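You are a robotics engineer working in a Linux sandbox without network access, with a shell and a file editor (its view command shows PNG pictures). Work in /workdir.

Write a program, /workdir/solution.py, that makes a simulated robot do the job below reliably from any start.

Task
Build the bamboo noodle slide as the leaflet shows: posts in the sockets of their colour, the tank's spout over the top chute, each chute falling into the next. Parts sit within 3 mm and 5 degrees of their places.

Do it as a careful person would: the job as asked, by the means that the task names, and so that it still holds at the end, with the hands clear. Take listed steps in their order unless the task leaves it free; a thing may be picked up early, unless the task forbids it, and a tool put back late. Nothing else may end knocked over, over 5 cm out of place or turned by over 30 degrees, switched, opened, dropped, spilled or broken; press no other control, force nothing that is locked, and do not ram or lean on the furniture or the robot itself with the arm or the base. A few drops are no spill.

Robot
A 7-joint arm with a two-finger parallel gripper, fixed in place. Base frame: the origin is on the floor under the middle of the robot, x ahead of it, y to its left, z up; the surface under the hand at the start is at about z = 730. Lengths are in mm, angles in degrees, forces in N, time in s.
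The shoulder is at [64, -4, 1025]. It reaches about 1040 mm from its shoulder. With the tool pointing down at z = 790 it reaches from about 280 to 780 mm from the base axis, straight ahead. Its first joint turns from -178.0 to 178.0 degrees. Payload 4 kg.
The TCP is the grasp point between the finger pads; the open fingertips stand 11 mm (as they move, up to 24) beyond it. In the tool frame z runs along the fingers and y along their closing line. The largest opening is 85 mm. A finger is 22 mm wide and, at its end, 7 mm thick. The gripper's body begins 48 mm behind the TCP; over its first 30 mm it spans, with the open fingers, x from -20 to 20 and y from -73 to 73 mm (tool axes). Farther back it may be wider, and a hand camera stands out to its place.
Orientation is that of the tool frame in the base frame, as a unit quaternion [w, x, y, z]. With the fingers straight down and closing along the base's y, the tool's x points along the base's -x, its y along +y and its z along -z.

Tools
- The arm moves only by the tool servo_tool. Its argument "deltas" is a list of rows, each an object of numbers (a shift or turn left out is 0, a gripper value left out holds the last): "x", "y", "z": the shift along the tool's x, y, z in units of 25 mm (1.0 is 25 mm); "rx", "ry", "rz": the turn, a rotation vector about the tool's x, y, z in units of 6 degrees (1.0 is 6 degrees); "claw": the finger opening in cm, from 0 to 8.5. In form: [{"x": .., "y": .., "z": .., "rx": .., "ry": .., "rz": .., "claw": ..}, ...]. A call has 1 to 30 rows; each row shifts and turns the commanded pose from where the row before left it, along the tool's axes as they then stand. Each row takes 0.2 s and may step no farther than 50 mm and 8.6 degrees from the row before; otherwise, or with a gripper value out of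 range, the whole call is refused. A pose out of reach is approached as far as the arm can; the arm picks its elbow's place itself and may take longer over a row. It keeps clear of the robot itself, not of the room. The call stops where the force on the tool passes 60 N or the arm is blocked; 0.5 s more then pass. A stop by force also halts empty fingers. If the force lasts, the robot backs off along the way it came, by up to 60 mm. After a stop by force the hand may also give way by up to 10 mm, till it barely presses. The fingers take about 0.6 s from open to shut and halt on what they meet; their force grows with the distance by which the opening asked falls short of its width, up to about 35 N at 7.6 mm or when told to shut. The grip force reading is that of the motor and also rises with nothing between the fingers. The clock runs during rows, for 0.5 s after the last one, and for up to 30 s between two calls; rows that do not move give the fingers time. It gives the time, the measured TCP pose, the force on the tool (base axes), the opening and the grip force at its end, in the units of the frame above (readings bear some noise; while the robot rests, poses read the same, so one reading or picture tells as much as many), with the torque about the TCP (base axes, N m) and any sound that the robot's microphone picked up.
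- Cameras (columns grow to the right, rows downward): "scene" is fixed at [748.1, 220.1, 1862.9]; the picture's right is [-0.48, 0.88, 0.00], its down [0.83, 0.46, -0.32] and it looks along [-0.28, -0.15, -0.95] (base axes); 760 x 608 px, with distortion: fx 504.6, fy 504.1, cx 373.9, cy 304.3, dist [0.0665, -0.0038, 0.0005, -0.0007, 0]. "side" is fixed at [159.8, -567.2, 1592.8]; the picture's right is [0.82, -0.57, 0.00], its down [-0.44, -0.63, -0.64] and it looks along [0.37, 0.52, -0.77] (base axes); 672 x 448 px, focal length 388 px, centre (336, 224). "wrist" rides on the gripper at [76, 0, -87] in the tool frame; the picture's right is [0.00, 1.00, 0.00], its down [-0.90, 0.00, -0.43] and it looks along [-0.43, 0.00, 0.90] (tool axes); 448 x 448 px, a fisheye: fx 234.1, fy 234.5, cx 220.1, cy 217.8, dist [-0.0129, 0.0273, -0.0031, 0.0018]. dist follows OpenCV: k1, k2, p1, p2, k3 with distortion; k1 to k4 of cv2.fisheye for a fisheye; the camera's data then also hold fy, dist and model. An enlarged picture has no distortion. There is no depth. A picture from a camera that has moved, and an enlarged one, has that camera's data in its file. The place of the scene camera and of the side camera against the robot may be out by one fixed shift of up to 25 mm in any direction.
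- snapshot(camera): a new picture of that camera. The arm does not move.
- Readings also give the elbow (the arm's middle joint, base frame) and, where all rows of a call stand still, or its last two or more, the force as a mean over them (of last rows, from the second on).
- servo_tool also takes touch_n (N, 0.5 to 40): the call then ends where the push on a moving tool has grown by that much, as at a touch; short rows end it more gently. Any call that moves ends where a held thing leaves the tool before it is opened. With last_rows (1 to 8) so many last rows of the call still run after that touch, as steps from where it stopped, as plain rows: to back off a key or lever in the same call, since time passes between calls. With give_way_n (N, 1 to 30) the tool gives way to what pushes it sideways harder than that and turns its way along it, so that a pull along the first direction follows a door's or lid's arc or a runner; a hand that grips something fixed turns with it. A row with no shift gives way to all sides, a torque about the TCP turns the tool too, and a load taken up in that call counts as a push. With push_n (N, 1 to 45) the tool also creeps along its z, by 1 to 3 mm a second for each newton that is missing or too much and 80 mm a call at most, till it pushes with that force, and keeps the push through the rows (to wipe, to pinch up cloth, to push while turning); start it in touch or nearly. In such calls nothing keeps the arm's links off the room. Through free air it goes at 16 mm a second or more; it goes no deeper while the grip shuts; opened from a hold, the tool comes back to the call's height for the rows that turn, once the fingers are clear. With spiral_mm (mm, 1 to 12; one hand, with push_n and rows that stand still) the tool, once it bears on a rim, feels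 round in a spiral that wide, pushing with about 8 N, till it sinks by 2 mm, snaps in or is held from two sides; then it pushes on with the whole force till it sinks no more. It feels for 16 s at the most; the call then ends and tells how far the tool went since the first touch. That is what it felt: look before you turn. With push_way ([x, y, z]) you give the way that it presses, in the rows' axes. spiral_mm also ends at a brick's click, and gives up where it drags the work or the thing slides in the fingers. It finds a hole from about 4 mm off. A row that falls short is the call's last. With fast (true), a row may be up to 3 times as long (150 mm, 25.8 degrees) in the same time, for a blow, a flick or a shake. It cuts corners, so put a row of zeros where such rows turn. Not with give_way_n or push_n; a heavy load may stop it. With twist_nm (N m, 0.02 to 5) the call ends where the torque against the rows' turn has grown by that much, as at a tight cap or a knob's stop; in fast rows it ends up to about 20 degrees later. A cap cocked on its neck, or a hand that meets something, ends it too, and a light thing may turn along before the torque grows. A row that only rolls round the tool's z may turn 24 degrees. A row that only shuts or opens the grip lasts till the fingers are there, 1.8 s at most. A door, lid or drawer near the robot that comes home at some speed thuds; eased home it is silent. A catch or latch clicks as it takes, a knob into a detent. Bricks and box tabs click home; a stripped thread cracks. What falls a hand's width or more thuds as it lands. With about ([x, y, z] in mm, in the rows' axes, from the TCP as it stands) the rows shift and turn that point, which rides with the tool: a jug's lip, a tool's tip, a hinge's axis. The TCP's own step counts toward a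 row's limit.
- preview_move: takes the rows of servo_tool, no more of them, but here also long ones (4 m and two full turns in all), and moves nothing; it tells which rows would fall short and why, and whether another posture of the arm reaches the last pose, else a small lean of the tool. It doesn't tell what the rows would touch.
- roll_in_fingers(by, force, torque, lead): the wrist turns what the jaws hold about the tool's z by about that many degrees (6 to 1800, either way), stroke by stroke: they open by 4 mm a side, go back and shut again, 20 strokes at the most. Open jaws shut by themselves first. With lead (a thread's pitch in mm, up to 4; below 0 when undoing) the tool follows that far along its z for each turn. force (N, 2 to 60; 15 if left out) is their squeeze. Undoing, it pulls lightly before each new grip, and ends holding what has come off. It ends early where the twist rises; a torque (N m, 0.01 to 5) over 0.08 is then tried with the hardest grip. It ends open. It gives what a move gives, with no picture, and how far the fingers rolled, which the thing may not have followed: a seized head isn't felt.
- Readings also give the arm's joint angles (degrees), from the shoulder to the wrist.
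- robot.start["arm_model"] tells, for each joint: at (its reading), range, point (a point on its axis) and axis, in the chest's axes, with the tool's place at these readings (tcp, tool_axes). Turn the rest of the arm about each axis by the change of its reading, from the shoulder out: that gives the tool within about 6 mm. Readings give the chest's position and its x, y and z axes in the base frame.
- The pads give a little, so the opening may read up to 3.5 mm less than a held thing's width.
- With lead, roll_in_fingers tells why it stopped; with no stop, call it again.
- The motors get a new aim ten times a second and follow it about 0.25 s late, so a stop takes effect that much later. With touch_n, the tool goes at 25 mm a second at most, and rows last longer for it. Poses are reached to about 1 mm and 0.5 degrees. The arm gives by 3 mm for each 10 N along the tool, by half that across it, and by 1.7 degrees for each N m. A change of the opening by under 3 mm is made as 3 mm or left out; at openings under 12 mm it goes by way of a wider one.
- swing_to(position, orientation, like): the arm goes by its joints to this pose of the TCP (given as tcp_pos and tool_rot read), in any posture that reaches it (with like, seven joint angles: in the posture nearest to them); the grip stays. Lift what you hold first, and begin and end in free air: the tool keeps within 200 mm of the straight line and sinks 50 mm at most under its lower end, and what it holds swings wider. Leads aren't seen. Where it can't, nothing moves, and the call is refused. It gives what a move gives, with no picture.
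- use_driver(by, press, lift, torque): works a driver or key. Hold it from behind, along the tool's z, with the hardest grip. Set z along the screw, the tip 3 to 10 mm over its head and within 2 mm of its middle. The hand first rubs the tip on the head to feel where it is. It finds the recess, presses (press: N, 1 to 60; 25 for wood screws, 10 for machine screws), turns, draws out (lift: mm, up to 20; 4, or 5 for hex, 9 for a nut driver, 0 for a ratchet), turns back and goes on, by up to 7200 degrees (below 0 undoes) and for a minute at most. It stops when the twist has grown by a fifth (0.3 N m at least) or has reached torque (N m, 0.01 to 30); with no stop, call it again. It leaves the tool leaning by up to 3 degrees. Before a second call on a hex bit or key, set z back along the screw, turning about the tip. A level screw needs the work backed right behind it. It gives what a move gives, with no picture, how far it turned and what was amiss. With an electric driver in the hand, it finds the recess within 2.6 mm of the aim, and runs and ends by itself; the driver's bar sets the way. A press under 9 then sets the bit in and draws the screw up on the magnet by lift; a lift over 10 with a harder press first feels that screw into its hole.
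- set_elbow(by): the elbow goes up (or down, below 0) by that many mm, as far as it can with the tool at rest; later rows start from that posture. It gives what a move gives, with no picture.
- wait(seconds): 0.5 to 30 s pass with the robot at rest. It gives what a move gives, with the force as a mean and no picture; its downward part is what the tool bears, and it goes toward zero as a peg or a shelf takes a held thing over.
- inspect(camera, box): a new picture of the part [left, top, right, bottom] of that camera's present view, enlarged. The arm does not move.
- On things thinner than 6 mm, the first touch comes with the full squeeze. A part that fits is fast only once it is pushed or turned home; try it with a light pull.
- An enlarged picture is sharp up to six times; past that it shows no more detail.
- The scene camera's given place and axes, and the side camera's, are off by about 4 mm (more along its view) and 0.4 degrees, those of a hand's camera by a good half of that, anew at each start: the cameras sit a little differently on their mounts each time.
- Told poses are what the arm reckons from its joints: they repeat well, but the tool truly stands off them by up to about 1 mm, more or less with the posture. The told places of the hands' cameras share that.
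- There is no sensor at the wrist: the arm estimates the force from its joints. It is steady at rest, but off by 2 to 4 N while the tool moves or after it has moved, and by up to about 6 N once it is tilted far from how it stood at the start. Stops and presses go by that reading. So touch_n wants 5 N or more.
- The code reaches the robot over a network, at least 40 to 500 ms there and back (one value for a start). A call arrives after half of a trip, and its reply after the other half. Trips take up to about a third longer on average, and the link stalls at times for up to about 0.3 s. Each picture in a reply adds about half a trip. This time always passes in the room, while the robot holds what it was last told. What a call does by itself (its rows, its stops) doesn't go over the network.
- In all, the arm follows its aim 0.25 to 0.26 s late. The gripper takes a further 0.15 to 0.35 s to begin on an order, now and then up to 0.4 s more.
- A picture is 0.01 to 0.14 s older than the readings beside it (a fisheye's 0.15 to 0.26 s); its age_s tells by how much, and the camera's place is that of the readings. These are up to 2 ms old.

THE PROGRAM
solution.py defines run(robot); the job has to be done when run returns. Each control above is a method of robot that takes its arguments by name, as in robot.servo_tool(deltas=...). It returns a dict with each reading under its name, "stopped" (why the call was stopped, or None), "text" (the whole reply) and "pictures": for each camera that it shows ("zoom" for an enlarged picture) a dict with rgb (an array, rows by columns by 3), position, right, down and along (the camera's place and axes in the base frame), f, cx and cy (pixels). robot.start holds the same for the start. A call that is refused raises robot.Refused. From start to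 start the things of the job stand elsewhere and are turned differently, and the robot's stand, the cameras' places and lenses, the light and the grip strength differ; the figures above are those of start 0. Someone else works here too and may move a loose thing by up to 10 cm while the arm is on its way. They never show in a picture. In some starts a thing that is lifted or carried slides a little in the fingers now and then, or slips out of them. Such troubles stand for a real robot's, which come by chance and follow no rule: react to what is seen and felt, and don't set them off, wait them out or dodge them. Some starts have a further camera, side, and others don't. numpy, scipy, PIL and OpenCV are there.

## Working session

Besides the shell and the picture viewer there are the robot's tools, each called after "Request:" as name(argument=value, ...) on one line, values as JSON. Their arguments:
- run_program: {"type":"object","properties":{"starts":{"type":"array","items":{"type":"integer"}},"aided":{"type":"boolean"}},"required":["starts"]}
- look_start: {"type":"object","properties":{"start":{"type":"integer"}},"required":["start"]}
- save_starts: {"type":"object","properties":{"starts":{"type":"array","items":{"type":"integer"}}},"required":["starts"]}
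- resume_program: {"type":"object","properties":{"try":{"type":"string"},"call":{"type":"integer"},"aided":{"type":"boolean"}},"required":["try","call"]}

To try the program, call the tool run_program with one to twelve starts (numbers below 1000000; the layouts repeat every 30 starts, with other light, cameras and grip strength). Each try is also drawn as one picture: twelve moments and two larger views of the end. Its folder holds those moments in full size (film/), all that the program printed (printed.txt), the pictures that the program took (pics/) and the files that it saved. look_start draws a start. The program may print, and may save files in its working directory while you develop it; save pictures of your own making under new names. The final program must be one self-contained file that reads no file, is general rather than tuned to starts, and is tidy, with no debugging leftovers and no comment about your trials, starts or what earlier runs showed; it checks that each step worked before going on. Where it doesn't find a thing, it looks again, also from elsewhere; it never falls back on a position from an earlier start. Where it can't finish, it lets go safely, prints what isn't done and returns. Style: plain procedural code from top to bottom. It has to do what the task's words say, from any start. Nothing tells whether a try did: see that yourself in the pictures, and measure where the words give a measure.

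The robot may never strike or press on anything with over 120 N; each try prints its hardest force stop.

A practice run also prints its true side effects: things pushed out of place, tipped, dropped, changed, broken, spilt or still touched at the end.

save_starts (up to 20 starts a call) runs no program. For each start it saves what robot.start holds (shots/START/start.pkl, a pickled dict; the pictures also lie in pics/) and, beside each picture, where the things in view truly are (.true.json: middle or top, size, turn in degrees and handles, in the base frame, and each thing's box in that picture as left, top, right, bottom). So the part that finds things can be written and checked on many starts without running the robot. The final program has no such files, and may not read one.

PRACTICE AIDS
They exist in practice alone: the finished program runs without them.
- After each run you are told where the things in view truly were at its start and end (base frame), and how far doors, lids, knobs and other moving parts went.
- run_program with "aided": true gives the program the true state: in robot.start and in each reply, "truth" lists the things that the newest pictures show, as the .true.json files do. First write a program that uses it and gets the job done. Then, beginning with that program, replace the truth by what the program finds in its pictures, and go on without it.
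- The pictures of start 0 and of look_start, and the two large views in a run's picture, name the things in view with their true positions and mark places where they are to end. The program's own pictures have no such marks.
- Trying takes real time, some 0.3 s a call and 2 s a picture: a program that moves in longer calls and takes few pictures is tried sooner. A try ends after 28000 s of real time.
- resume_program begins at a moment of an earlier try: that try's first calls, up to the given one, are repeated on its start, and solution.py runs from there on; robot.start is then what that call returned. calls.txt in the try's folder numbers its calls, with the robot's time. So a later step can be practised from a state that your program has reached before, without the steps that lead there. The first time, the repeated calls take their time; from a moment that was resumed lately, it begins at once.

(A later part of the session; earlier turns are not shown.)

```bash
cd /workdir; cat src/c_arm.py src/d_vision.py
```

```text
# ---------------------------------------------------------------- the arm

SHOULDER = np.array([60.0, 0.0, 1024.8])
UPPER_ARM, FOREARM, HAND = 420.7, 314.3, 309.4
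# Joints 1, 2 and 4 to 7; joint 3 stays at zero, with the elbow up.
JOINT_LOW = np.array([-120, -60, 14, -150, 12, -170])
JOINT_HIGH = np.array([120, 110, 141, 150, 113, 170])
DOWN = turn("y", 180)
CAMERA = shift(76, 0, -87) @ turn("y", -25.47) @ turn("z", 90)


def tool_at(joints):
    j1, j2, j4, j5, j6, j7 = joints
    return (shift(*SHOULDER) @ turn("z", j1) @ turn("y", j2) @ shift(z=UPPER_ARM) @ turn("y", j4)
            @ shift(z=FOREARM) @ turn("z", -j5) @ turn("y", j6) @ turn("z", 180 - j7) @ shift(z=HAND))


def joints_at(tool):
    """The joint angles for a tool pose, with the arm stretched where it is out of reach."""
    wrist = tool[:3, 3] - HAND * tool[:3, 2] - SHOULDER
    bend = np.arccos(np.clip((wrist @ wrist - UPPER_ARM ** 2 - FOREARM ** 2) / (2 * UPPER_ARM * FOREARM), -1, 1))
    j1, j4 = angle(wrist[1], wrist[0]), np.degrees(bend)
    j2 = angle(norm(wrist[:2]), wrist[2]) - angle(FOREARM * np.sin(bend), UPPER_ARM + FOREARM * np.cos(bend))
    rest = (turn("z", j1) @ turn("y", j2 + j4)).T[:3, :3] @ tool[:3, :3]
    return np.array([j1, j2, j4, angle(-rest[1, 2], rest[0, 2]), angle(norm(rest[:2, 2]), rest[2, 2]),
                     angle(rest[2, 1], rest[2, 0])])


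def joint_room(tool):
    """Degrees left to the nearest joint limit; below zero where the pose can't be had."""
    joints = joints_at(tool)
    return min((joints - JOINT_LOW).min(), (JOINT_HIGH - joints).min())


def note(cell, reply):
    """Keep the readings of a reply."""
    w, x, y, z = reply["tool_rot"]
    cell.tool = shift(*reply["tcp_pos"])
    cell.tool[:3, :3] = Rotation.from_quat([x, y, z, w]).as_matrix()
    cell.gap = reply["finger_gap"]
    cell.force = np.array(reply["force"], float)
    cell.elbow_turn = reply["joint angles"][2]
    return reply


def pause(cell, seconds=0.5):
    """Let the arm come to rest, and go on from where it stands."""
    note(cell, cell.robot.wait(seconds=seconds))
    cell.aim = cell.tool


def set_gap(cell, gap):
    note(cell, cell.robot.servo_tool(deltas=[{"claw": float(np.clip(gap, 0, 85)) / 10}]))


def straight(start, end):
    """A leg of a path: the tool pose as a function of the share done."""
    vector = to_vector(inv(start) @ end)
    return lambda share: start @ from_vector(share * vector)


def by_joints(start, end):
    first, last = joints_at(start), joints_at(end)
    return lambda share: tool_at(first + share * (last - first))


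def steps(leg, step):
    """Poses along a leg, at most a step apart, with half steps at the ends."""
    shares = np.linspace(0, 1, 13)
    poses = [leg(share) for share in shares]
    spans = [apart(a, b) for a, b in zip(poses, poses[1:])]
    done = np.cumsum([0] + [max(length / step, degrees / 7.5, 1e-6) for length, degrees in spans])
    marks = np.cumsum([0.5] + [1] * int(done[-1]) + [0.5])
    return [leg(share) for share in np.interp(marks / marks[-1] * done[-1], done, shares)]


def follow(cell, poses, **options):
    """Send the tool through the poses. Tells whether it got to the last without a stop."""
    for first in range(0, len(poses), 30):
        rows = []
        for pose in poses[first:first + 30]:
            row = to_vector(inv(cell.aim) @ pose) / [25, 25, 25, 6, 6, 6]
            rows.append(dict(zip(("x", "y", "z", "rx", "ry", "rz"), row.tolist())))
            cell.aim = pose
        if note(cell, cell.robot.servo_tool(deltas=rows, **options))["stopped"]:
            cell.aim = cell.tool
            return False
    return True


def move(cell, pose, step=40, **options):
    return follow(cell, steps(straight(cell.aim, pose), step), **options)


def swing(cell, pose):
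    """Go to a pose by the joints, which also brings the elbow upright. Tells whether it got there without a stop."""
    x, y, z, w = Rotation.from_matrix(pose[:3, :3]).as_quat().tolist()
    like = np.insert(joints_at(pose), 2, 0).tolist()
    stopped = note(cell, cell.robot.swing_to(position=pose[:3, 3].tolist(), orientation=[w, x, y, z], like=like))["stopped"]
    cell.aim = cell.tool if stopped else pose
    return not stopped


def looking_down(azimuth, radius, height):
    """The tool pose that holds the camera at this place round the shoulder, looking straight down."""
    camera = shift(*SHOULDER[:2], TABLE + height) @ turn("z", azimuth) @ shift(radius) @ turn("x", 180) @ turn("z", 90)
    return camera @ inv(CAMERA)


# ---------------------------------------------------------------- fitting the models to pictures

ON_TABLE = np.array([20, 20, 0.01, 0.001, 0.001, 20])  # how freely a thing at rest may shift and turn
STEP = 1.5  # px to either side of an edge at which its colours are read


def thing(kind, pose):
    return SimpleNamespace(kind=kind, pose=pose, step=None, score=0.0, edges=0)


def middle(part):
    return apply(part.pose, model(part.kind).middle)


def as_view(picture, tool, gap):
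    told = shift(*picture["position"])
    left, _, right = np.linalg.svd(np.c_[picture["right"], picture["down"], picture["along"]])
    told[:3, :3] = left @ right
    return SimpleNamespace(image=features(cv2.GaussianBlur(picture["rgb"].astype(np.float32), (0, 0), 0.6)),
                           told=told, f=picture["f"], centre=np.array([picture["cx"], picture["cy"]]) - 0.5,
                           fingers=surface(finger_faces(gap, tool)))


def project(view, local):
    return local[..., :2] / np.maximum(local[..., 2:], 1) * view.f + view.centre


def in_picture(view, pixels, margin=0):
    return ((pixels > margin) & (pixels < np.array(view.image.shape[1::-1]) - 1 - margin)).all(-1)


def sample(image, pixels):
    return cv2.remap(image, pixels.astype(np.float32), None, cv2.INTER_LINEAR, borderMode=cv2.BORDER_REPLICATE)


def cast(view, eye, shapes, pixels):
    """What the pixels should show, given (surface, pose) pairs: depth, colour and the pair's number."""
    low, high = pixels.min(0), pixels.max(0)
    found = []
    for number, (shape, pose) in enumerate(shapes):
        local = inv(eye) @ pose
        quads, normals = apply(local, shape.quads), shape.normals @ local[:3, :3].T
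        offsets, flat = (quads[:, 0] * normals).sum(1), project(view, quads)
        keep = (offsets < 0) & (quads[..., 2].min(1) > 5) & (flat.min(1) < high).all(1) & (flat.max(1) > low).all(1)
        light = 0.7 + 0.3 * shape.normals[keep] @ pose[2, :3]
        found.append((flat[keep], normals[keep], offsets[keep], shape.colours[keep] * light[:, None],
                      np.full(keep.sum(), number)))
    flat, normals, offsets, colours, numbers = map(np.concatenate, zip(*found))
    (left, top), (right, bottom), (u, v) = flat.min(1).T, flat.max(1).T, pixels.T[..., None]
    ray, face = np.nonzero((u >= left) & (u <= right) & (v >= top) & (v <= bottom))
    corners = flat[face] - pixels[ray, None]
    after = np.roll(corners, -1, 1)
    inside = (corners[..., 0] * after[..., 1] - corners[..., 1] * after[..., 0] < 1e-6).all(1)
    ray, face = ray[inside], face[inside]
    reach = offsets[face] / (((pixels[ray] - view.centre) / view.f * normals[face, :2]).sum(1) + normals[face, 2])
    order = np.argsort(-reach)
    ray, face = ray[order], face[order]
    depth, colour, number = np.full(len(pixels), 1e4), np.tile(COLOURS["table"], (len(pixels), 1)), np.full(len(pixels), -1)
    depth[ray], colour[ray], number[ray] = reach[order], colours[face], numbers[face]
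    return depth, colour, number


def outline(cell, part, view):
    """The part's edges that the view should show: points, normals in the picture and colour steps."""
    shape, eye = model(part.kind), view.told @ cell.mount
    local = inv(eye) @ part.pose
    points, normals = apply(local, shape.points), shape.normals @ local[:3, :3].T
    facing = (normals[shape.sides] * points[:, None]).sum(2) < 0
    keep = facing.any(1) & (shape.crisp | ~facing.all(1)) & (points[:, 2] > 20) & in_picture(view, project(view, points), 4)
    if keep.sum() < 4:
        return None
    points, pixels = points[keep], project(view, points[keep])
    run = unit(project(view, points + 0.1 * shape.tangents[keep] @ local[:3, :3].T) - pixels)
    across = np.c_[run[:, 1], -run[:, 0]]
    shapes, way = [(view.fingers, np.eye(4)), (shape, part.pose)], unit(middle(part) - eye[:3, 3])
    for other in cell.things:
        offset = middle(other) - eye[:3, 3]
        if other is not part and norm(np.cross(offset, way)) < model(other.kind).radius + 1.5 * shape.radius:
            shapes.append((model(other.kind), other.pose))
    depth, colour, number = cast(view, eye, shapes, np.vstack([pixels + STEP * across, pixels - STEP * across, pixels]))
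    depth, colour, number = depth.reshape(3, -1), features(colour).reshape(3, -1, 3), number.reshape(3, -1)
    change = colour[0] - colour[1]
    keep = (depth[2] > points[:, 2] - 2) & (number != 0).all(0) & (number[:2] == 1).any(0) & (norm(change, axis=1) > 0.1)
    if keep.sum() < 4:
        return None
    return SimpleNamespace(points=apply(eye, points[keep]), pixels=pixels[keep], across=across[keep], change=change[keep])


def match(view, edges, reach):
    """Look across each edge for its colour step: how many px off it lies, and how like it is."""
    offsets = np.arange(-np.ceil(reach) - STEP - 0.5, np.ceil(reach) + STEP + 0.6, 0.5)
    colours = sample(view.image, edges.pixels[:, None] + offsets[:, None] * edges.across[:, None])
    lag = int(4 * STEP)
    change, offsets = colours[:, lag:] - colours[:, :-lag], offsets[:-lag] + STEP
    size = norm(edges.change, axis=1)[:, None]
    response = (change * edges.change[:, None]).sum(2) / size
    likeness = np.clip(response / (0.4 * size + 0.04), 0, 1) * np.clip(2.5 * response / (norm(change, axis=2) + 1e-6) - 1, 0, 1)
    before, here, after = response[:, :-2], response[:, 1:-1], response[:, 2:]
    likeness = likeness[:, 1:-1] * (here >= before) * (here > after)
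    peak = offsets[1:-1] + 0.25 * np.clip((before - after) / np.minimum(before - 2 * here + after, -1e-6), -1, 1)
    best = np.arange(len(size)), np.argmax(likeness * (1 + here / size).clip(1, 2) * np.exp(-0.5 * (peak / reach) ** 2), 1)
    return peak[best], likeness[best]


def sensitivity(view, eye, points, across, frame):
    """How many px each edge point moves across its edge for shifts and turns in the frame."""
    local = apply(inv(eye), points)
    slope = np.c_[across, -(across * local[:, :2]).sum(1) / local[:, 2]] * view.f / local[:, 2:]
    slope = slope @ eye[:3, :3].T @ frame[:3, :3]
    return np.c_[slope, np.radians(np.cross(apply(inv(frame), points), slope))]


def fit(cell, part, views, spread=ON_TABLE, frame=None, doubt=6.0, mount_spread=np.full(6, 1e-4)):
    """Move the part's model onto its edges in the views, from up to about doubt mm off.

    The spreads say how freely the part, in the frame, and the camera on its mount may shift and
    turn. The part's score becomes the share of its edges that are found where they should be.
    """
    if frame is None:
        frame = shift(*middle(part))
    stiffness, total = 1 / np.r_[spread, mount_spread] ** 2, np.zeros(12)
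    for narrowing in (1, 0.6, 0.3, 0.1, 0):
        seen = []
        for view in views:
            edges, eye = outline(cell, part, view), view.told @ cell.mount
            if edges:
                scale = view.f / norm(edges.points - eye[:3, 3], axis=1).mean()
                reach = np.hypot(1.5, 0.5 * scale) + narrowing * doubt * scale
                slopes = [sensitivity(view, eye, edges.points, edges.across, axes) for axes in (frame, eye)]
                seen.append((*match(view, edges, reach), np.c_[slopes[0], -slopes[1]], np.full(len(edges.points), reach)))
        if not seen:
            part.score = part.edges = 0
            return 0
        offsets, likeness, slopes, reach = map(np.concatenate, zip(*seen))
        change = np.zeros(12)
        for softness in (0.8, 0.6, 0.4, 0.3, 0.3, 0.3):
            weights = likeness / (1 + ((offsets - slopes @ change) / (softness * reach)) ** 2) / reach ** 2
            change = np.linalg.solve(slopes.T * weights @ slopes + np.diag(stiffness),
                                     slopes.T * weights @ offsets - stiffness * total)
        total += change
        part.pose = frame @ from_vector(change[:6]) @ inv(frame) @ part.pose
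        cell.mount = cell.mount @ from_vector(change[6:])
    found = likeness * np.exp(-0.5 * ((offsets - slopes @ change) / (0.87 * reach)) ** 2)
    part.edges, part.score = len(found), found.sum() / (len(found) + 10)
    return part.score


def fit_from(cell, part, views, starts, pivot=np.eye(4)):
    """Fit from each of several poses, given with their spreads in a frame on the part.

    The first pose is the likeliest, so another has to be seen well and to beat it clearly.
    """
    fits = []
    for part.pose, spread in starts:
        for doubt in min(8, 2.5 * max(spread[:3])), 2:
            fit(cell, part, views, np.array(spread), part.pose @ pivot, doubt)
        if not fits or part.edges > 60 and part.score > 0.35:
            fits.append((part.score * part.edges / (part.edges + 30) - 0.1 * bool(fits), part.pose, part.score, part.edges))
        if fits[0][2] > 0.5 and max(apart(starts[0][0], fits[0][1])) < 3:
            break
    _, part.pose, part.score, part.edges = max(fits, key=lambda option: option[0])
    return part.score
```

```bash
cd /workdir; cat src/e_search.py src/f_plan.py
```

```text
# ---------------------------------------------------------------- finding things on the table

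GRID = 3.0
FOUND = 0.4  # the least score of a thing that is there
CORNER, FAR_CORNER = np.array([150.0, -800.0]), np.array([1050.0, 850.0])
ROUND = (*POSTS, "cup", "tub", "sieve", "lid")


def resting(kind, pose):
    """The pose, lowered or raised onto the table."""
    return shift(z=TABLE - apply(pose, model(kind).cloud)[:, 2].min()) @ pose


def rests(kind, fallen):
    """The ways in which a kind of thing may lie on the table."""
    if kind == "flag":
        return [turn("x", 90) @ turn("z", -8), turn("x", -90) @ turn("z", 8)]
    others = {"cup": [turn("y", 82.3), DOWN], "tank": [turn("y", 90) @ turn("z", roll) for roll in range(70, 300, 31)] + [DOWN],
              "chute": [turn("x", roll) @ turn("y", -6) for roll in (82.8, -82.8, 180)], **dict.fromkeys(POSTS, [turn("y", 90)])}
    return [np.eye(4)] + others.get(kind, []) * fallen


def mosaic(cell, views, height):
    """The views laid together on a level plane, on which things of that height come out sharp."""
    x, y = np.meshgrid(*[np.arange(low, high, GRID, np.float32) for low, high in zip(CORNER, FAR_CORNER)])
    points = np.dstack([x, y, np.full_like(x, TABLE + height)])
    total, weights = features(COLOURS["table"]), 1
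    for view in views:
        to_eye = inv(view.told @ cell.mount).astype(np.float32)
        free = np.pad(np.ones(np.array(view.image.shape[:2]) - 2, np.uint8), 1)
        for quad in project(view, apply(to_eye, view.fingers.quads)):
            cv2.fillConvexPoly(free, quad.astype(np.int32), 0)
        pixels = project(view, apply(to_eye, points))
        weight = sample(cv2.distanceTransform(free, cv2.DIST_L2, 3), pixels)[..., None] ** 2
        total, weights = total + weight * sample(view.image, pixels), weights + weight
    return total / weights


def top_view(kind, pose):
    """A picture of the thing from above, its outline with a rim of table, and the height that shows most."""
    shape, half = model(kind), int(model(kind).radius / GRID) + 3
    view = SimpleNamespace(f=4000 / GRID, centre=np.zeros(2))
    eye = shift(z=TABLE + 4000) @ turn("x", 180)
    u, v = np.meshgrid(*[np.arange(-half, half + 1.0)] * 2)
    depth, colour, number = cast(view, eye, [(shape, pose)], np.c_[u.ravel(), -v.ravel()])
    picture = cv2.GaussianBlur(features(colour).reshape(*u.shape, 3), (0, 0), 0.7)
    mask = cv2.dilate((number == 0).reshape(u.shape).astype(np.float32), np.ones((5, 5)))
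    return picture, mask, 4000 - np.percentile(depth[number == 0], 30)


def agreement(ground, picture, mask, yaw):
    """For each place on the ground, how well the picture fits there when turned by the yaw."""
    spin = cv2.getRotationMatrix2D((len(mask) // 2,) * 2, -float(yaw), 1)
    pattern, weight = cv2.warpAffine(picture, spin, mask.shape), cv2.warpAffine(mask, spin, mask.shape)
    weight /= weight.sum()
    pattern -= np.tensordot(weight, pattern)
    shared = sum(cv2.filter2D(ground[..., k], -1, pattern[..., k] * weight) for k in range(3))
    variety = cv2.filter2D((ground ** 2).sum(2), -1, weight) - (cv2.filter2D(ground, -1, weight) ** 2).sum(2)
    return 2 * shared / (np.tensordot(weight, pattern ** 2).sum() + variety)


def guesses(cell, kind, rest, level, views, count):
    """Things of a kind at the free places, at a level over the table, where its top view fits the views best."""
    pose = shift(z=level) @ resting(kind, shift(*-apply(rest, model(kind).middle)) @ rest)
    picture, mask, height = top_view(kind, pose)
    ground = mosaic(cell, views, 0 if kind == "leaflet" else height)
    yaws, flips = np.arange(0, 360, 15 if len(mask) < 50 else 7.5), (0, 180)
    if kind == "leaflet":
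        yaws, flips = np.arange(-45, 46, 3), (0,)  # it faces the robot, and only its front edge lies on the table
        mask[:, np.argmax(mask.any(0)) + 7:] = 0
        mask = cv2.dilate(mask, np.ones((13, 7)))
    elif kind in ROUND and abs(rest[2, 2]) > 0.99:
        yaws = flips = (0,)
    scores = [agreement(ground, picture, mask, yaw) for yaw in yaws]
    if kind in POSTS and rest[2, 2] > 0.99:  # under its top, a post is green at every height
        picture, mask, _ = top_view(kind, resting(kind, DOWN))
        scores[0] += np.mean([agreement(mosaic(cell, views, z), picture, mask, 0)
                              for z in np.linspace(5, POSTS[kind][0] - 20, 4)], 0) * height / 80
    best, which = np.max(scores, 0), np.argmax(scores, 0)
    rows, columns = np.nonzero(best == cv2.dilate(best, np.ones((11, 11))))
    options = []
    for k in np.argsort(-best[rows, columns]):
        place = shift(*CORNER + GRID * np.array([columns[k], rows[k]])) @ turn("z", yaws[which[rows[k], columns[k]]])
        if beyond_table(cell, place[None, :2, 3]) < 120 and not crowded(cell, thing(kind, place @ pose)):
            options += [thing(kind, place @ turn("z", flip) @ pose) for flip in flips]
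        if len(options) >= count * len(flips):
            break
    return options


def beyond_table(cell, points):
    """How far the points lie outside the part of the table that is known."""
    return 0 if cell.table is None else (points @ cell.table[:, :2].T + cell.table[:, 2]).max()


def crowded(cell, part):
    """Whether much of the part would lie on the surface of a thing that is known already."""
    points = apply(part.pose, model(part.kind).cloud[::5])
    points = points[points[:, 2] > points[:, 2].min() + 8]
    return any((model(other.kind).tree.query(apply(inv(other.pose), points), distance_upper_bound=6)[0] < 6).mean() > 0.15
               for other in cell.things)


def search(cell, kinds, views, spare=3, fallen=False, level=0):
    """Add the things of these kinds that the views show to the cell. Gives the kinds not found.

    With a level, they are looked for that far over the table, where they may lie askew on other things.
    """
    options = [option for kind in dict.fromkeys(kinds) for rest in rests(kind, fallen)
               for option in guesses(cell, kind, rest, level, views, kinds.count(kind) + spare)]
    missing = list(kinds)
    for least in (0.6, 0.5, FOUND):  # the plain ones first, since they may hide some of the others
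        for option in options:
            fit(cell, option, views, np.full(6, 10) if level else ON_TABLE, doubt=6 + model(option.kind).radius / 12)
        options.sort(key=lambda option: -option.score * option.edges / (option.edges + model(option.kind).radius))
        for option in options:
            if option.kind in missing and option.score > least and option.edges > 80 and not crowded(cell, option):
                cell.things.append(option)
                missing.remove(option.kind)
        options = [option for option in options if option.kind in missing and option.score > 0.2 and not crowded(cell, option)]
    return missing


# ---------------------------------------------------------------- planning grasps and paths

APPROACH = 60  # the hand comes to a grasp, and leaves it, this far along its fingers
SPARE = 13  # the fingers open this much wider than the thing
LIFT, NUDGE = 35, 40
EASY, HARD, DETOUR = 5, 12, 3  # costs of jobs
# Pitches of the hand on a thing: for one that stands, to stand up one that lies, and to move or turn that.
LEANS = (0, 12, -12, 24, -24, 36, -36, 48, -48)
STEEP = (45, -45, 60, -60, 75, -75)
FLAT = (90, -90, 105, -105, 120, -120, 135, -135)
# How deep each kind goes into, or over, what takes it.
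DEPTH = {"cup": 5, "tub": 5, "sieve": 28, "chute": PEG, "tank": PEG, "lid": 7, "flag": 24, **dict.fromkeys(POSTS, 17.5)}


@lru_cache(None)
def grasps(kind):
    """The ways to hold a kind of thing, best first.

    Each has a cost, a width, the tool's pose on the thing, and a hinge: the frame on the thing with
    y along the closing line and x along the axis round which it may roll between the pads.
    A rough grasp only serves to move the thing about the table.
    """
    options = []

    def add(base, width, spins=(0,), rolls=(0,), pitches=LEANS, on_tool=(0, 0, 0), cost=0.0, axis=-90, rough=False):
        for spin, roll, pitch in product(spins, rolls, pitches):
            square = base @ turn("z", spin) @ turn("x", roll)
            options.append(SimpleNamespace(
                cost=cost + abs(pitch + 3) / 8 + abs(roll) / 3, width=width, hinge=square @ turn("y", axis), rough=rough,
                pose=square @ turn("y", pitch) @ DOWN @ inv(shift(*on_tool))))

    if kind in POSTS:
        shoulder, shallow = POSTS[kind][0], (0, 0, fingertip(30) - 5.5)
        add(shift(z=max(shoulder - 12, 44)), 30, pitches=LEANS[:7])
        add(shift(z=min(shoulder - 12, shoulder / 2 + 25)), 30, pitches=STEEP, on_tool=shallow)
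        for height in np.linspace(20, shoulder - 20, 1 + shoulder // 45):
            add(shift(z=height), 30, pitches=FLAT, on_tool=shallow, cost=abs(height - shoulder / 2) / 20, rough=True)
    elif kind == "cup":
        add(shift(z=36), 54)
        add(shift(z=36), 54, pitches=STEEP, on_tool=(0, 0, 5), cost=1)
        add(shift(z=20), 51, pitches=FLAT, on_tool=(0, 0, 12), rough=True)
    elif kind == "tub":
        add(shift(0, 47.5, 42), 5, (0, 180), pitches=LEANS[:5], axis=0)
    elif kind == "sieve":  # only by the flange: a deeper pinch squeezes it out
        add(shift(0, 46.3, 27.4), 10, (0, 180), pitches=(0,), on_tool=(0, 0, fingertip(10)), axis=0)
    elif kind == "chute":
        for x in 0, -25, 25:
            add(CHUTE_RIM @ shift(x), 46, (0, 180), (0, 10, -10), on_tool=(0, 0, -3), cost=abs(x) / 12, axis=0)
            for roll, pitch in product((25, -25, 35, -35, 45, -45), LEANS[:5]):  # by one wall, on a chord of the pipe
                inner, depth = 19.5 * np.cos(np.radians(roll)), 19.5 * np.sin(np.radians(abs(roll)))
                on_tool = 0, np.sign(roll) * (23.2 + inner) / 2, fingertip(8) - depth + abs(pitch) / 5
                add(CHUTE_RIM @ shift(x), 23.2 - inner, (0, 180), (roll,), (pitch,), on_tool, abs(x) / 12, axis=0, rough=True)
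        add(shift(-50, 0, 10), 34, (90, -90), pitches=(135, -135), on_tool=(0, 0, fingertip(34) - 5.5), rough=True)
    elif kind == "tank":
        off_spout = [spin + side for spin in (0, 15, -15, 30, -30, 45, -45) for side in (0, 180)]
        add(shift(z=46), 54, off_spout)
        add(shift(z=48), 54, range(0, 360, 15), pitches=STEEP, on_tool=(0, 0, 10), cost=2)
        add(shift(z=20), 54, off_spout, pitches=FLAT, on_tool=(0, 0, 12), rough=True)
    elif kind == "lid":
        for pitch in LEANS[:7]:
            add(shift(z=14.5 + abs(pitch) / 4), 17.5, pitches=(pitch,), on_tool=(0, 0, fingertip(17.5) - abs(pitch) / 12))
    elif kind == "flag":  # by a corner of the pads, between the socket and the cloth, square to the table when it lies
        fine = [(45, -pitch) for pitch in (35, 40, 45, 50, 55, 60, 75, 90)]
        rough = [*product((45,), (45, 60, 75, 90)), *product((25,), FLAT[2:]), (178.6, 90), (178.6, -90)]
        for spin, (height, pitch) in product((82, -82), fine + rough):
            side = np.sign(pitch)
            corner = 11 * side * np.sign(90.5 - abs(pitch)), 0, fingertip(12)
            add(shift(z=height), 12, (spin + 90 + 90 * side,), pitches=(pitch,), rough=(height, pitch) in rough,
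                on_tool=apply(turn("y", -pitch - 180), np.array([4.5 * side, 0, 0])) + corner,
                cost=abs(height - 45) / 10 - abs(pitch) / 8)
    elif kind == "flag tip":
        for spin, pitch in product(range(0, 360, 15), (0, 6, -6, 12, -12)):
            over_cloth = 20 < spin % 180 < 160
            add(shift(z=155.3 + abs(pitch) / 5 if over_cloth else 149), 12, (spin,), pitches=(pitch,),
                on_tool=(0, 0, fingertip(12)), cost=2 * over_cloth)
    aloft = shift(z=2 * TABLE)
    points = apply(aloft, model(kind.split()[0]).cloud)
    options = [option for option in options if box_distance(points, aloft @ option.pose, hand_boxes(option.width + SPARE)) > 1.5]
    return sorted(options, key=lambda option: option.cost)


def obstacles(cell, without=None):
    return np.vstack([apply(part.pose, model(part.kind).cloud) for part in cell.things if part is not without])


def box_distance(points, pose, boxes):
    """How near the points and the table come to boxes that ride on the pose; 40 mm at the most."""
    local = apply(inv(pose), points)
    local = local[((local > boxes[:, 0].min(0) - 40) & (local < boxes[:, 1].max(0) + 40)).all(1), None]
    outside = np.maximum(boxes[:, 0] - local, local - boxes[:, 1])
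    distances = norm(outside.clip(0), axis=2) + outside.max(2).clip(None, 0)
    return min(distances.min(initial=40), pose[2, 3] + (boxes * pose[2, :3]).min(1).sum(1).min() - TABLE + 4)


def clearance(points, tool, gap, sweep=0):
    """How near the points come to the hand, swept back along its fingers, and to the forearm."""
    boxes = hand_boxes(gap)
    boxes[:, 0, 2] -= sweep
    j1, j2 = joints_at(tool)[:2]
    elbow = (shift(*SHOULDER) @ turn("z", j1) @ turn("y", j2) @ shift(z=UPPER_ARM))[:3, 3]
    wrist = tool[:3, 3] - HAND * tool[:3, 2]
    high = points[points[:, 2] > min(wrist[2], elbow[2]) - 100] - wrist
    off_forearm = high - (high @ unit(elbow - wrist)).clip(0, FOREARM)[:, None] * unit(elbow - wrist)
    return min(box_distance(points, tool, boxes), norm(off_forearm, axis=1).min(initial=100) - 55)


def best_stand(points, part_pose, grasp, yaws, rise):
    """The best tool pose for a grasp on a thing that may be taken as turned by any of the yaws, with its cost."""
    options = []
    for yaw, cost in yaws.items():
        tool = part_pose @ turn("z", yaw) @ grasp.pose
        room = tool[2, 2] < 0.1 and min(map(joint_room, (tool, shift(z=rise) @ tool, tool @ shift(z=-APPROACH))))
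        if room > 0:
            options.append((cost + max(0, 12 - room) / 3 + abs(joints_at(tool)[5]) / 150, yaw, tool))
    best = np.inf, None
    for cost, _, tool in sorted(options, key=lambda option: option[:2]):
        if cost < best[0]:
            gap = grasp.width + SPARE
            clear = min(clearance(points, tool, gap, APPROACH), clearance(points, shift(z=rise) @ tool, grasp.width))
            if clear > 1.5 and cost + max(0, 30 / clear - 2) < best[0]:
                best = cost + max(0, 30 / clear - 2), tool
    return best


def yaws_for(kind, pose):
    """The turns about its own axis with which a part may be handled, and what each costs."""
    yaws = range(-180, 180, 15)
    if kind == "flag" and pose[2, 2] > 0.9:  # it can be turned once it stands in its socket
        return {yaw: abs(yaw) / 90 for yaw in yaws}
    return dict.fromkeys(yaws if kind in ROUND else (0,), 0)


def covered(points, kind, pose):
    """Whether something is in the way of lifting a part from this pose."""
    return any(model(kind).tree.query(apply(inv(shift(z=DEPTH[kind] + rise) @ pose), points), distance_upper_bound=2)[0].min() < 2
               for rise in (10, 25, 40))


def takes(points, part, rough):
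    """Each grasp, with the cost and the tool's pose for taking the part where it is."""
    if not covered(points, part.kind, part.pose):
        yaws = yaws_for(part.kind, part.pose) if part.kind in ROUND else {0: 0}
        for grasp in grasps(part.kind):
            if rough or not grasp.rough:
                yield grasp, *best_stand(points, part.pose, grasp, yaws, LIFT)


def plan(cell, part, goal, options=None):
    """The best grasp that serves both to take the part and to set it at the goal; its cost is endless if there is none."""
    points, rise = obstacles(cell, part), DEPTH[part.kind] + LIFT
    best = SimpleNamespace(cost=np.inf)
    for grasp, cost, take in [] if covered(points, part.kind, goal) else options or takes(points, part, False):
        if grasp.cost >= best.cost:
            break
        if grasp.cost + cost < best.cost:
            cost += grasp.cost + best_stand(points, goal, grasp, yaws_for(part.kind, goal), rise)[0]
            if cost < best.cost:
                best = SimpleNamespace(cost=cost, part=part, grasp=grasp, take=take, goal=goal)
    return best


def free_places(cell, part, rest):
    """Poses in which the part could lie on the table among the others, those near and easy to reach first."""
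    shape, others = model(part.kind), cKDTree(obstacles(cell, part)[:, :2])
    lying = resting(part.kind, shift(*-apply(rest, shape.middle)) @ rest)
    yaws = (0,) if part.kind in ROUND and abs(rest[2, 2]) > 0.9 else range(0, 360, 30)
    places = []
    for x, y, yaw in product(range(300, 750, 60), range(-540, 650, 60), yaws):
        pose = shift(x, y) @ turn("z", yaw) @ lying
        outline_xy = apply(pose, shape.cloud[::10])[:, :2]
        room = others.query(outline_xy)[0].min()
        if room > 45 and beyond_table(cell, outline_xy) < 0:
            way = norm(middle(part)[:2] - [x, y])
            places.append((abs(np.hypot(x - SHOULDER[0], y) - 520) + way / 4 - min(room, 130), pose))
    return [pose for _, pose in sorted(places, key=lambda place: place[0])]


def plan_aside(cell, part, goal=None, may_lie=True):
    """The best job that moves the part to a free place, from which the goal, if any, is to be had.

    A fallen part is stood up, or else laid on its side where it can be stood up next.
    """
    start, best = part.pose, SimpleNamespace(cost=np.inf)
    options = [option for option in takes(obstacles(cell, part), part, True) if option[1] < np.inf]
    standing = max(rests(part.kind, False), key=lambda rest: rest[2, :3] @ start[2, :3])
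    sides = [rest for rest in rests(part.kind, True) if abs(rest[2, 2]) < 0.5 < 1 - start[2, 2] and part.kind != "flag"]
    for rest in [standing] + sorted(sides, key=lambda rest: -rest[2, :3] @ start[2, :3]) * may_lie:
        if not options or best.cost < np.inf:
            break
        least = min(grasp.cost + cost for grasp, cost, _ in options)
        for count, pose in enumerate(free_places(cell, part, rest)[:120 if rest is standing and may_lie else 24]):
            job = plan(cell, part, pose, options)
            if job.cost < best.cost and goal is not None:
                part.pose = pose
                job.cost += (plan(cell, part, goal) if rest is standing else plan_aside(cell, part, goal, False)).cost
                part.pose = start
            best = min(best, job, key=lambda option: option.cost)
            if best.cost < least + EASY + count * (0.25 if rest is standing and may_lie else 4):
                break
    return best


def plan_step(cell, kind, goal):
    """The next job toward a goal: straight there if that is easy, else by way of the table or past a neighbour."""
    loose = [part for part in cell.things if part.step is None and part.kind in DEPTH]
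    parts = [part for part in loose if part.kind == kind]
    if not parts:
        raise RuntimeError(f"no {kind} is to be seen")
    best = min((plan(cell, part, goal) for part in parts), key=lambda job: job.cost)
    for part, other in product(parts, loose):
        if best.cost > HARD and other is not part and norm(middle(other) - middle(part)) < 200:
            cell.things = [each for each in cell.things if each is not other]
            later = plan(cell, part, goal).cost + DETOUR
            cell.things.append(other)
            if later < best.cost:
                job = plan_aside(cell, other)
                job.cost += later
                best = min(best, job, key=lambda option: option.cost)
    for part in parts:
        if best.cost > HARD + DETOUR:
            job = plan_aside(cell, part, goal)
            job.cost += DETOUR
            best = min(best, job, key=lambda option: option.cost)
    return best


def plan_nudge(cell, part):
    """The start and the end of the push with shut fingers that leaves a hemmed-in part the most room, if any does."""
    points, own = obstacles(cell, part), apply(part.pose, model(part.kind).cloud)
    floor, top = own[:, 2].min(), own[:, 2].max()
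    around = cKDTree(points[points[:, 2] > floor + 3])
    best = around.query(own[::5])[0].min() + 8, None
    for aside, heading, height in product((0, 0.4, -0.4), range(0, 360, 30), (4, BOARD_TOP + 3)):
        ahead = shift(*middle(part)[:2], floor + height) @ turn("z", heading) @ shift(y=aside * model(part.kind).radius)
        rooms = [around.query(own[::5] + ahead[:3, 0] * length)[0].min() for length in np.linspace(10, NUDGE, 4)]
        for spin in range(0, 360, 90) if rooms[-1] > best[0] and min(rooms) > 3 and floor + height < top - 5 else ():
            line = [ahead @ shift(x, 0, fingertip(0)) @ turn("z", spin) @ DOWN for x in range(-150, 60, 3)]
            touch = next((k for k, tool in enumerate(line) if clearance(own, tool, 0, APPROACH) < 3), 0)
            poses = line[touch - 1:touch + 1 + NUDGE // 3]
            if touch and all(joint_room(tool) > 3 and clearance(points, tool, 0, APPROACH) > 2 for tool in poses):
                best = rooms[-1] + 5, (poses[0], poses[-1])
                break
    return best[1]


def plan_twist(cell, flag, degrees):
    """A grasp on the standing flag's tip with which it can be turned by as much of the angle as possible."""
    points = obstacles(cell, flag)
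    for stroke in sorted({np.clip(degrees, -most, most) for most in (90, 70, 50, 30)}, key=abs, reverse=True):
        for grasp in grasps("flag tip"):
            poses = [flag.pose @ turn("z", share * stroke) @ grasp.pose for share in np.linspace(0, 1, 7)]
            if (min(map(joint_room, poses)) > 8 and abs(joints_at(poses[0])[5] - joints_at(poses[-1])[5]) < 150
                    and all(clearance(points, pose, grasp.width + SPARE, APPROACH) > 6 for pose in poses)):
                return grasp, stroke
    raise RuntimeError("the flag can't be turned")


def leg_clearance(cell, points, leg):
    """The least clearance of the hand and its load along a leg; below zero where the arm can't follow."""
    least = 40
    for tool in [leg(0)] + steps(leg, 25):
        least = min(least, clearance(points, tool, cell.gap) if joint_room(tool) > -3 else -50)
        if cell.held:
            shape = model(cell.held.kind)
            to_box = box_distance(points, tool @ cell.grip, np.array([[shape.low, shape.high]]))
            if to_box < 15:
                to_box = max(to_box, shape.tree.query(apply(inv(tool @ cell.grip), points), distance_upper_bound=20)[0].min() - 5)
            least = min(least, to_box)
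        if least < -5:
            break
    return least


def raised(tool, height):
    """The pose at another height, drawn toward the shoulder as far as reach demands."""
    inward = unit(np.r_[SHOULDER[:2] - (tool[:2, 3] - HAND * tool[:2, 2]), 0])
    poses = [shift(*inward * pull) @ shift(z=height - tool[2, 3]) @ tool for pull in range(0, 200, 10)]
    return next((pose for pose in poses if joint_room(pose) > 0), poses[0])


def way_up(cell, points, tool, height):
    """Poses from the tool's pose up to a height, with a step aside first where that is clearer, and whether they are clear."""
    wanted, best = min(12, leg_clearance(cell, points, straight(tool, tool)) - 1), (-np.inf, None)
    for x, y in [(0, 0)] + [(30 * np.cos(a), 30 * np.sin(a)) for a in np.radians(np.arange(0, 360, 45))]:
        poses = [tool, shift(x, y) @ tool, raised(shift(x, y) @ tool, height)]
        clear = min(leg_clearance(cell, points, straight(a, b)) for a, b in zip(poses, poses[1:]))
        best = max(best, (clear, poses), key=lambda option: option[0])
        if clear >= wanted:
            break
    return best[1], best[0] >= min(wanted, 2)


def route(cell, goal):
    """The lowest clear way to a pose: the poses up, and the poses down after a swing across."""
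    points, best = obstacles(cell, cell.held), (0, None, None)
    tops = [apply(part.pose, model(part.kind).cloud)[:, 2].max() for part in cell.things
            if part.step is None and part.kind != "leaflet" and part is not cell.held]
    drop = -apply(goal @ cell.grip, model(cell.held.kind).cloud)[:, 2].min() + goal[2, 3] if cell.held else 0
    for height in np.arange(max(cell.aim[2, 3], goal[2, 3], max(tops) + max(drop, 40) + 20), 1290, 35):
        across = leg_clearance(cell, points, by_joints(raised(cell.aim, height), raised(goal, height)))
        if across > best[0]:
            (up, clear_up), (down, clear_down) = (way_up(cell, points, pose, height) for pose in (cell.aim, goal))
            if clear_up and clear_down:
                best = across, up, down[::-1]
        if best[0] >= 35:
            break
    if best[0] == 0:
        raise RuntimeError("there is no clear way for the arm")
    return best[1:]
```

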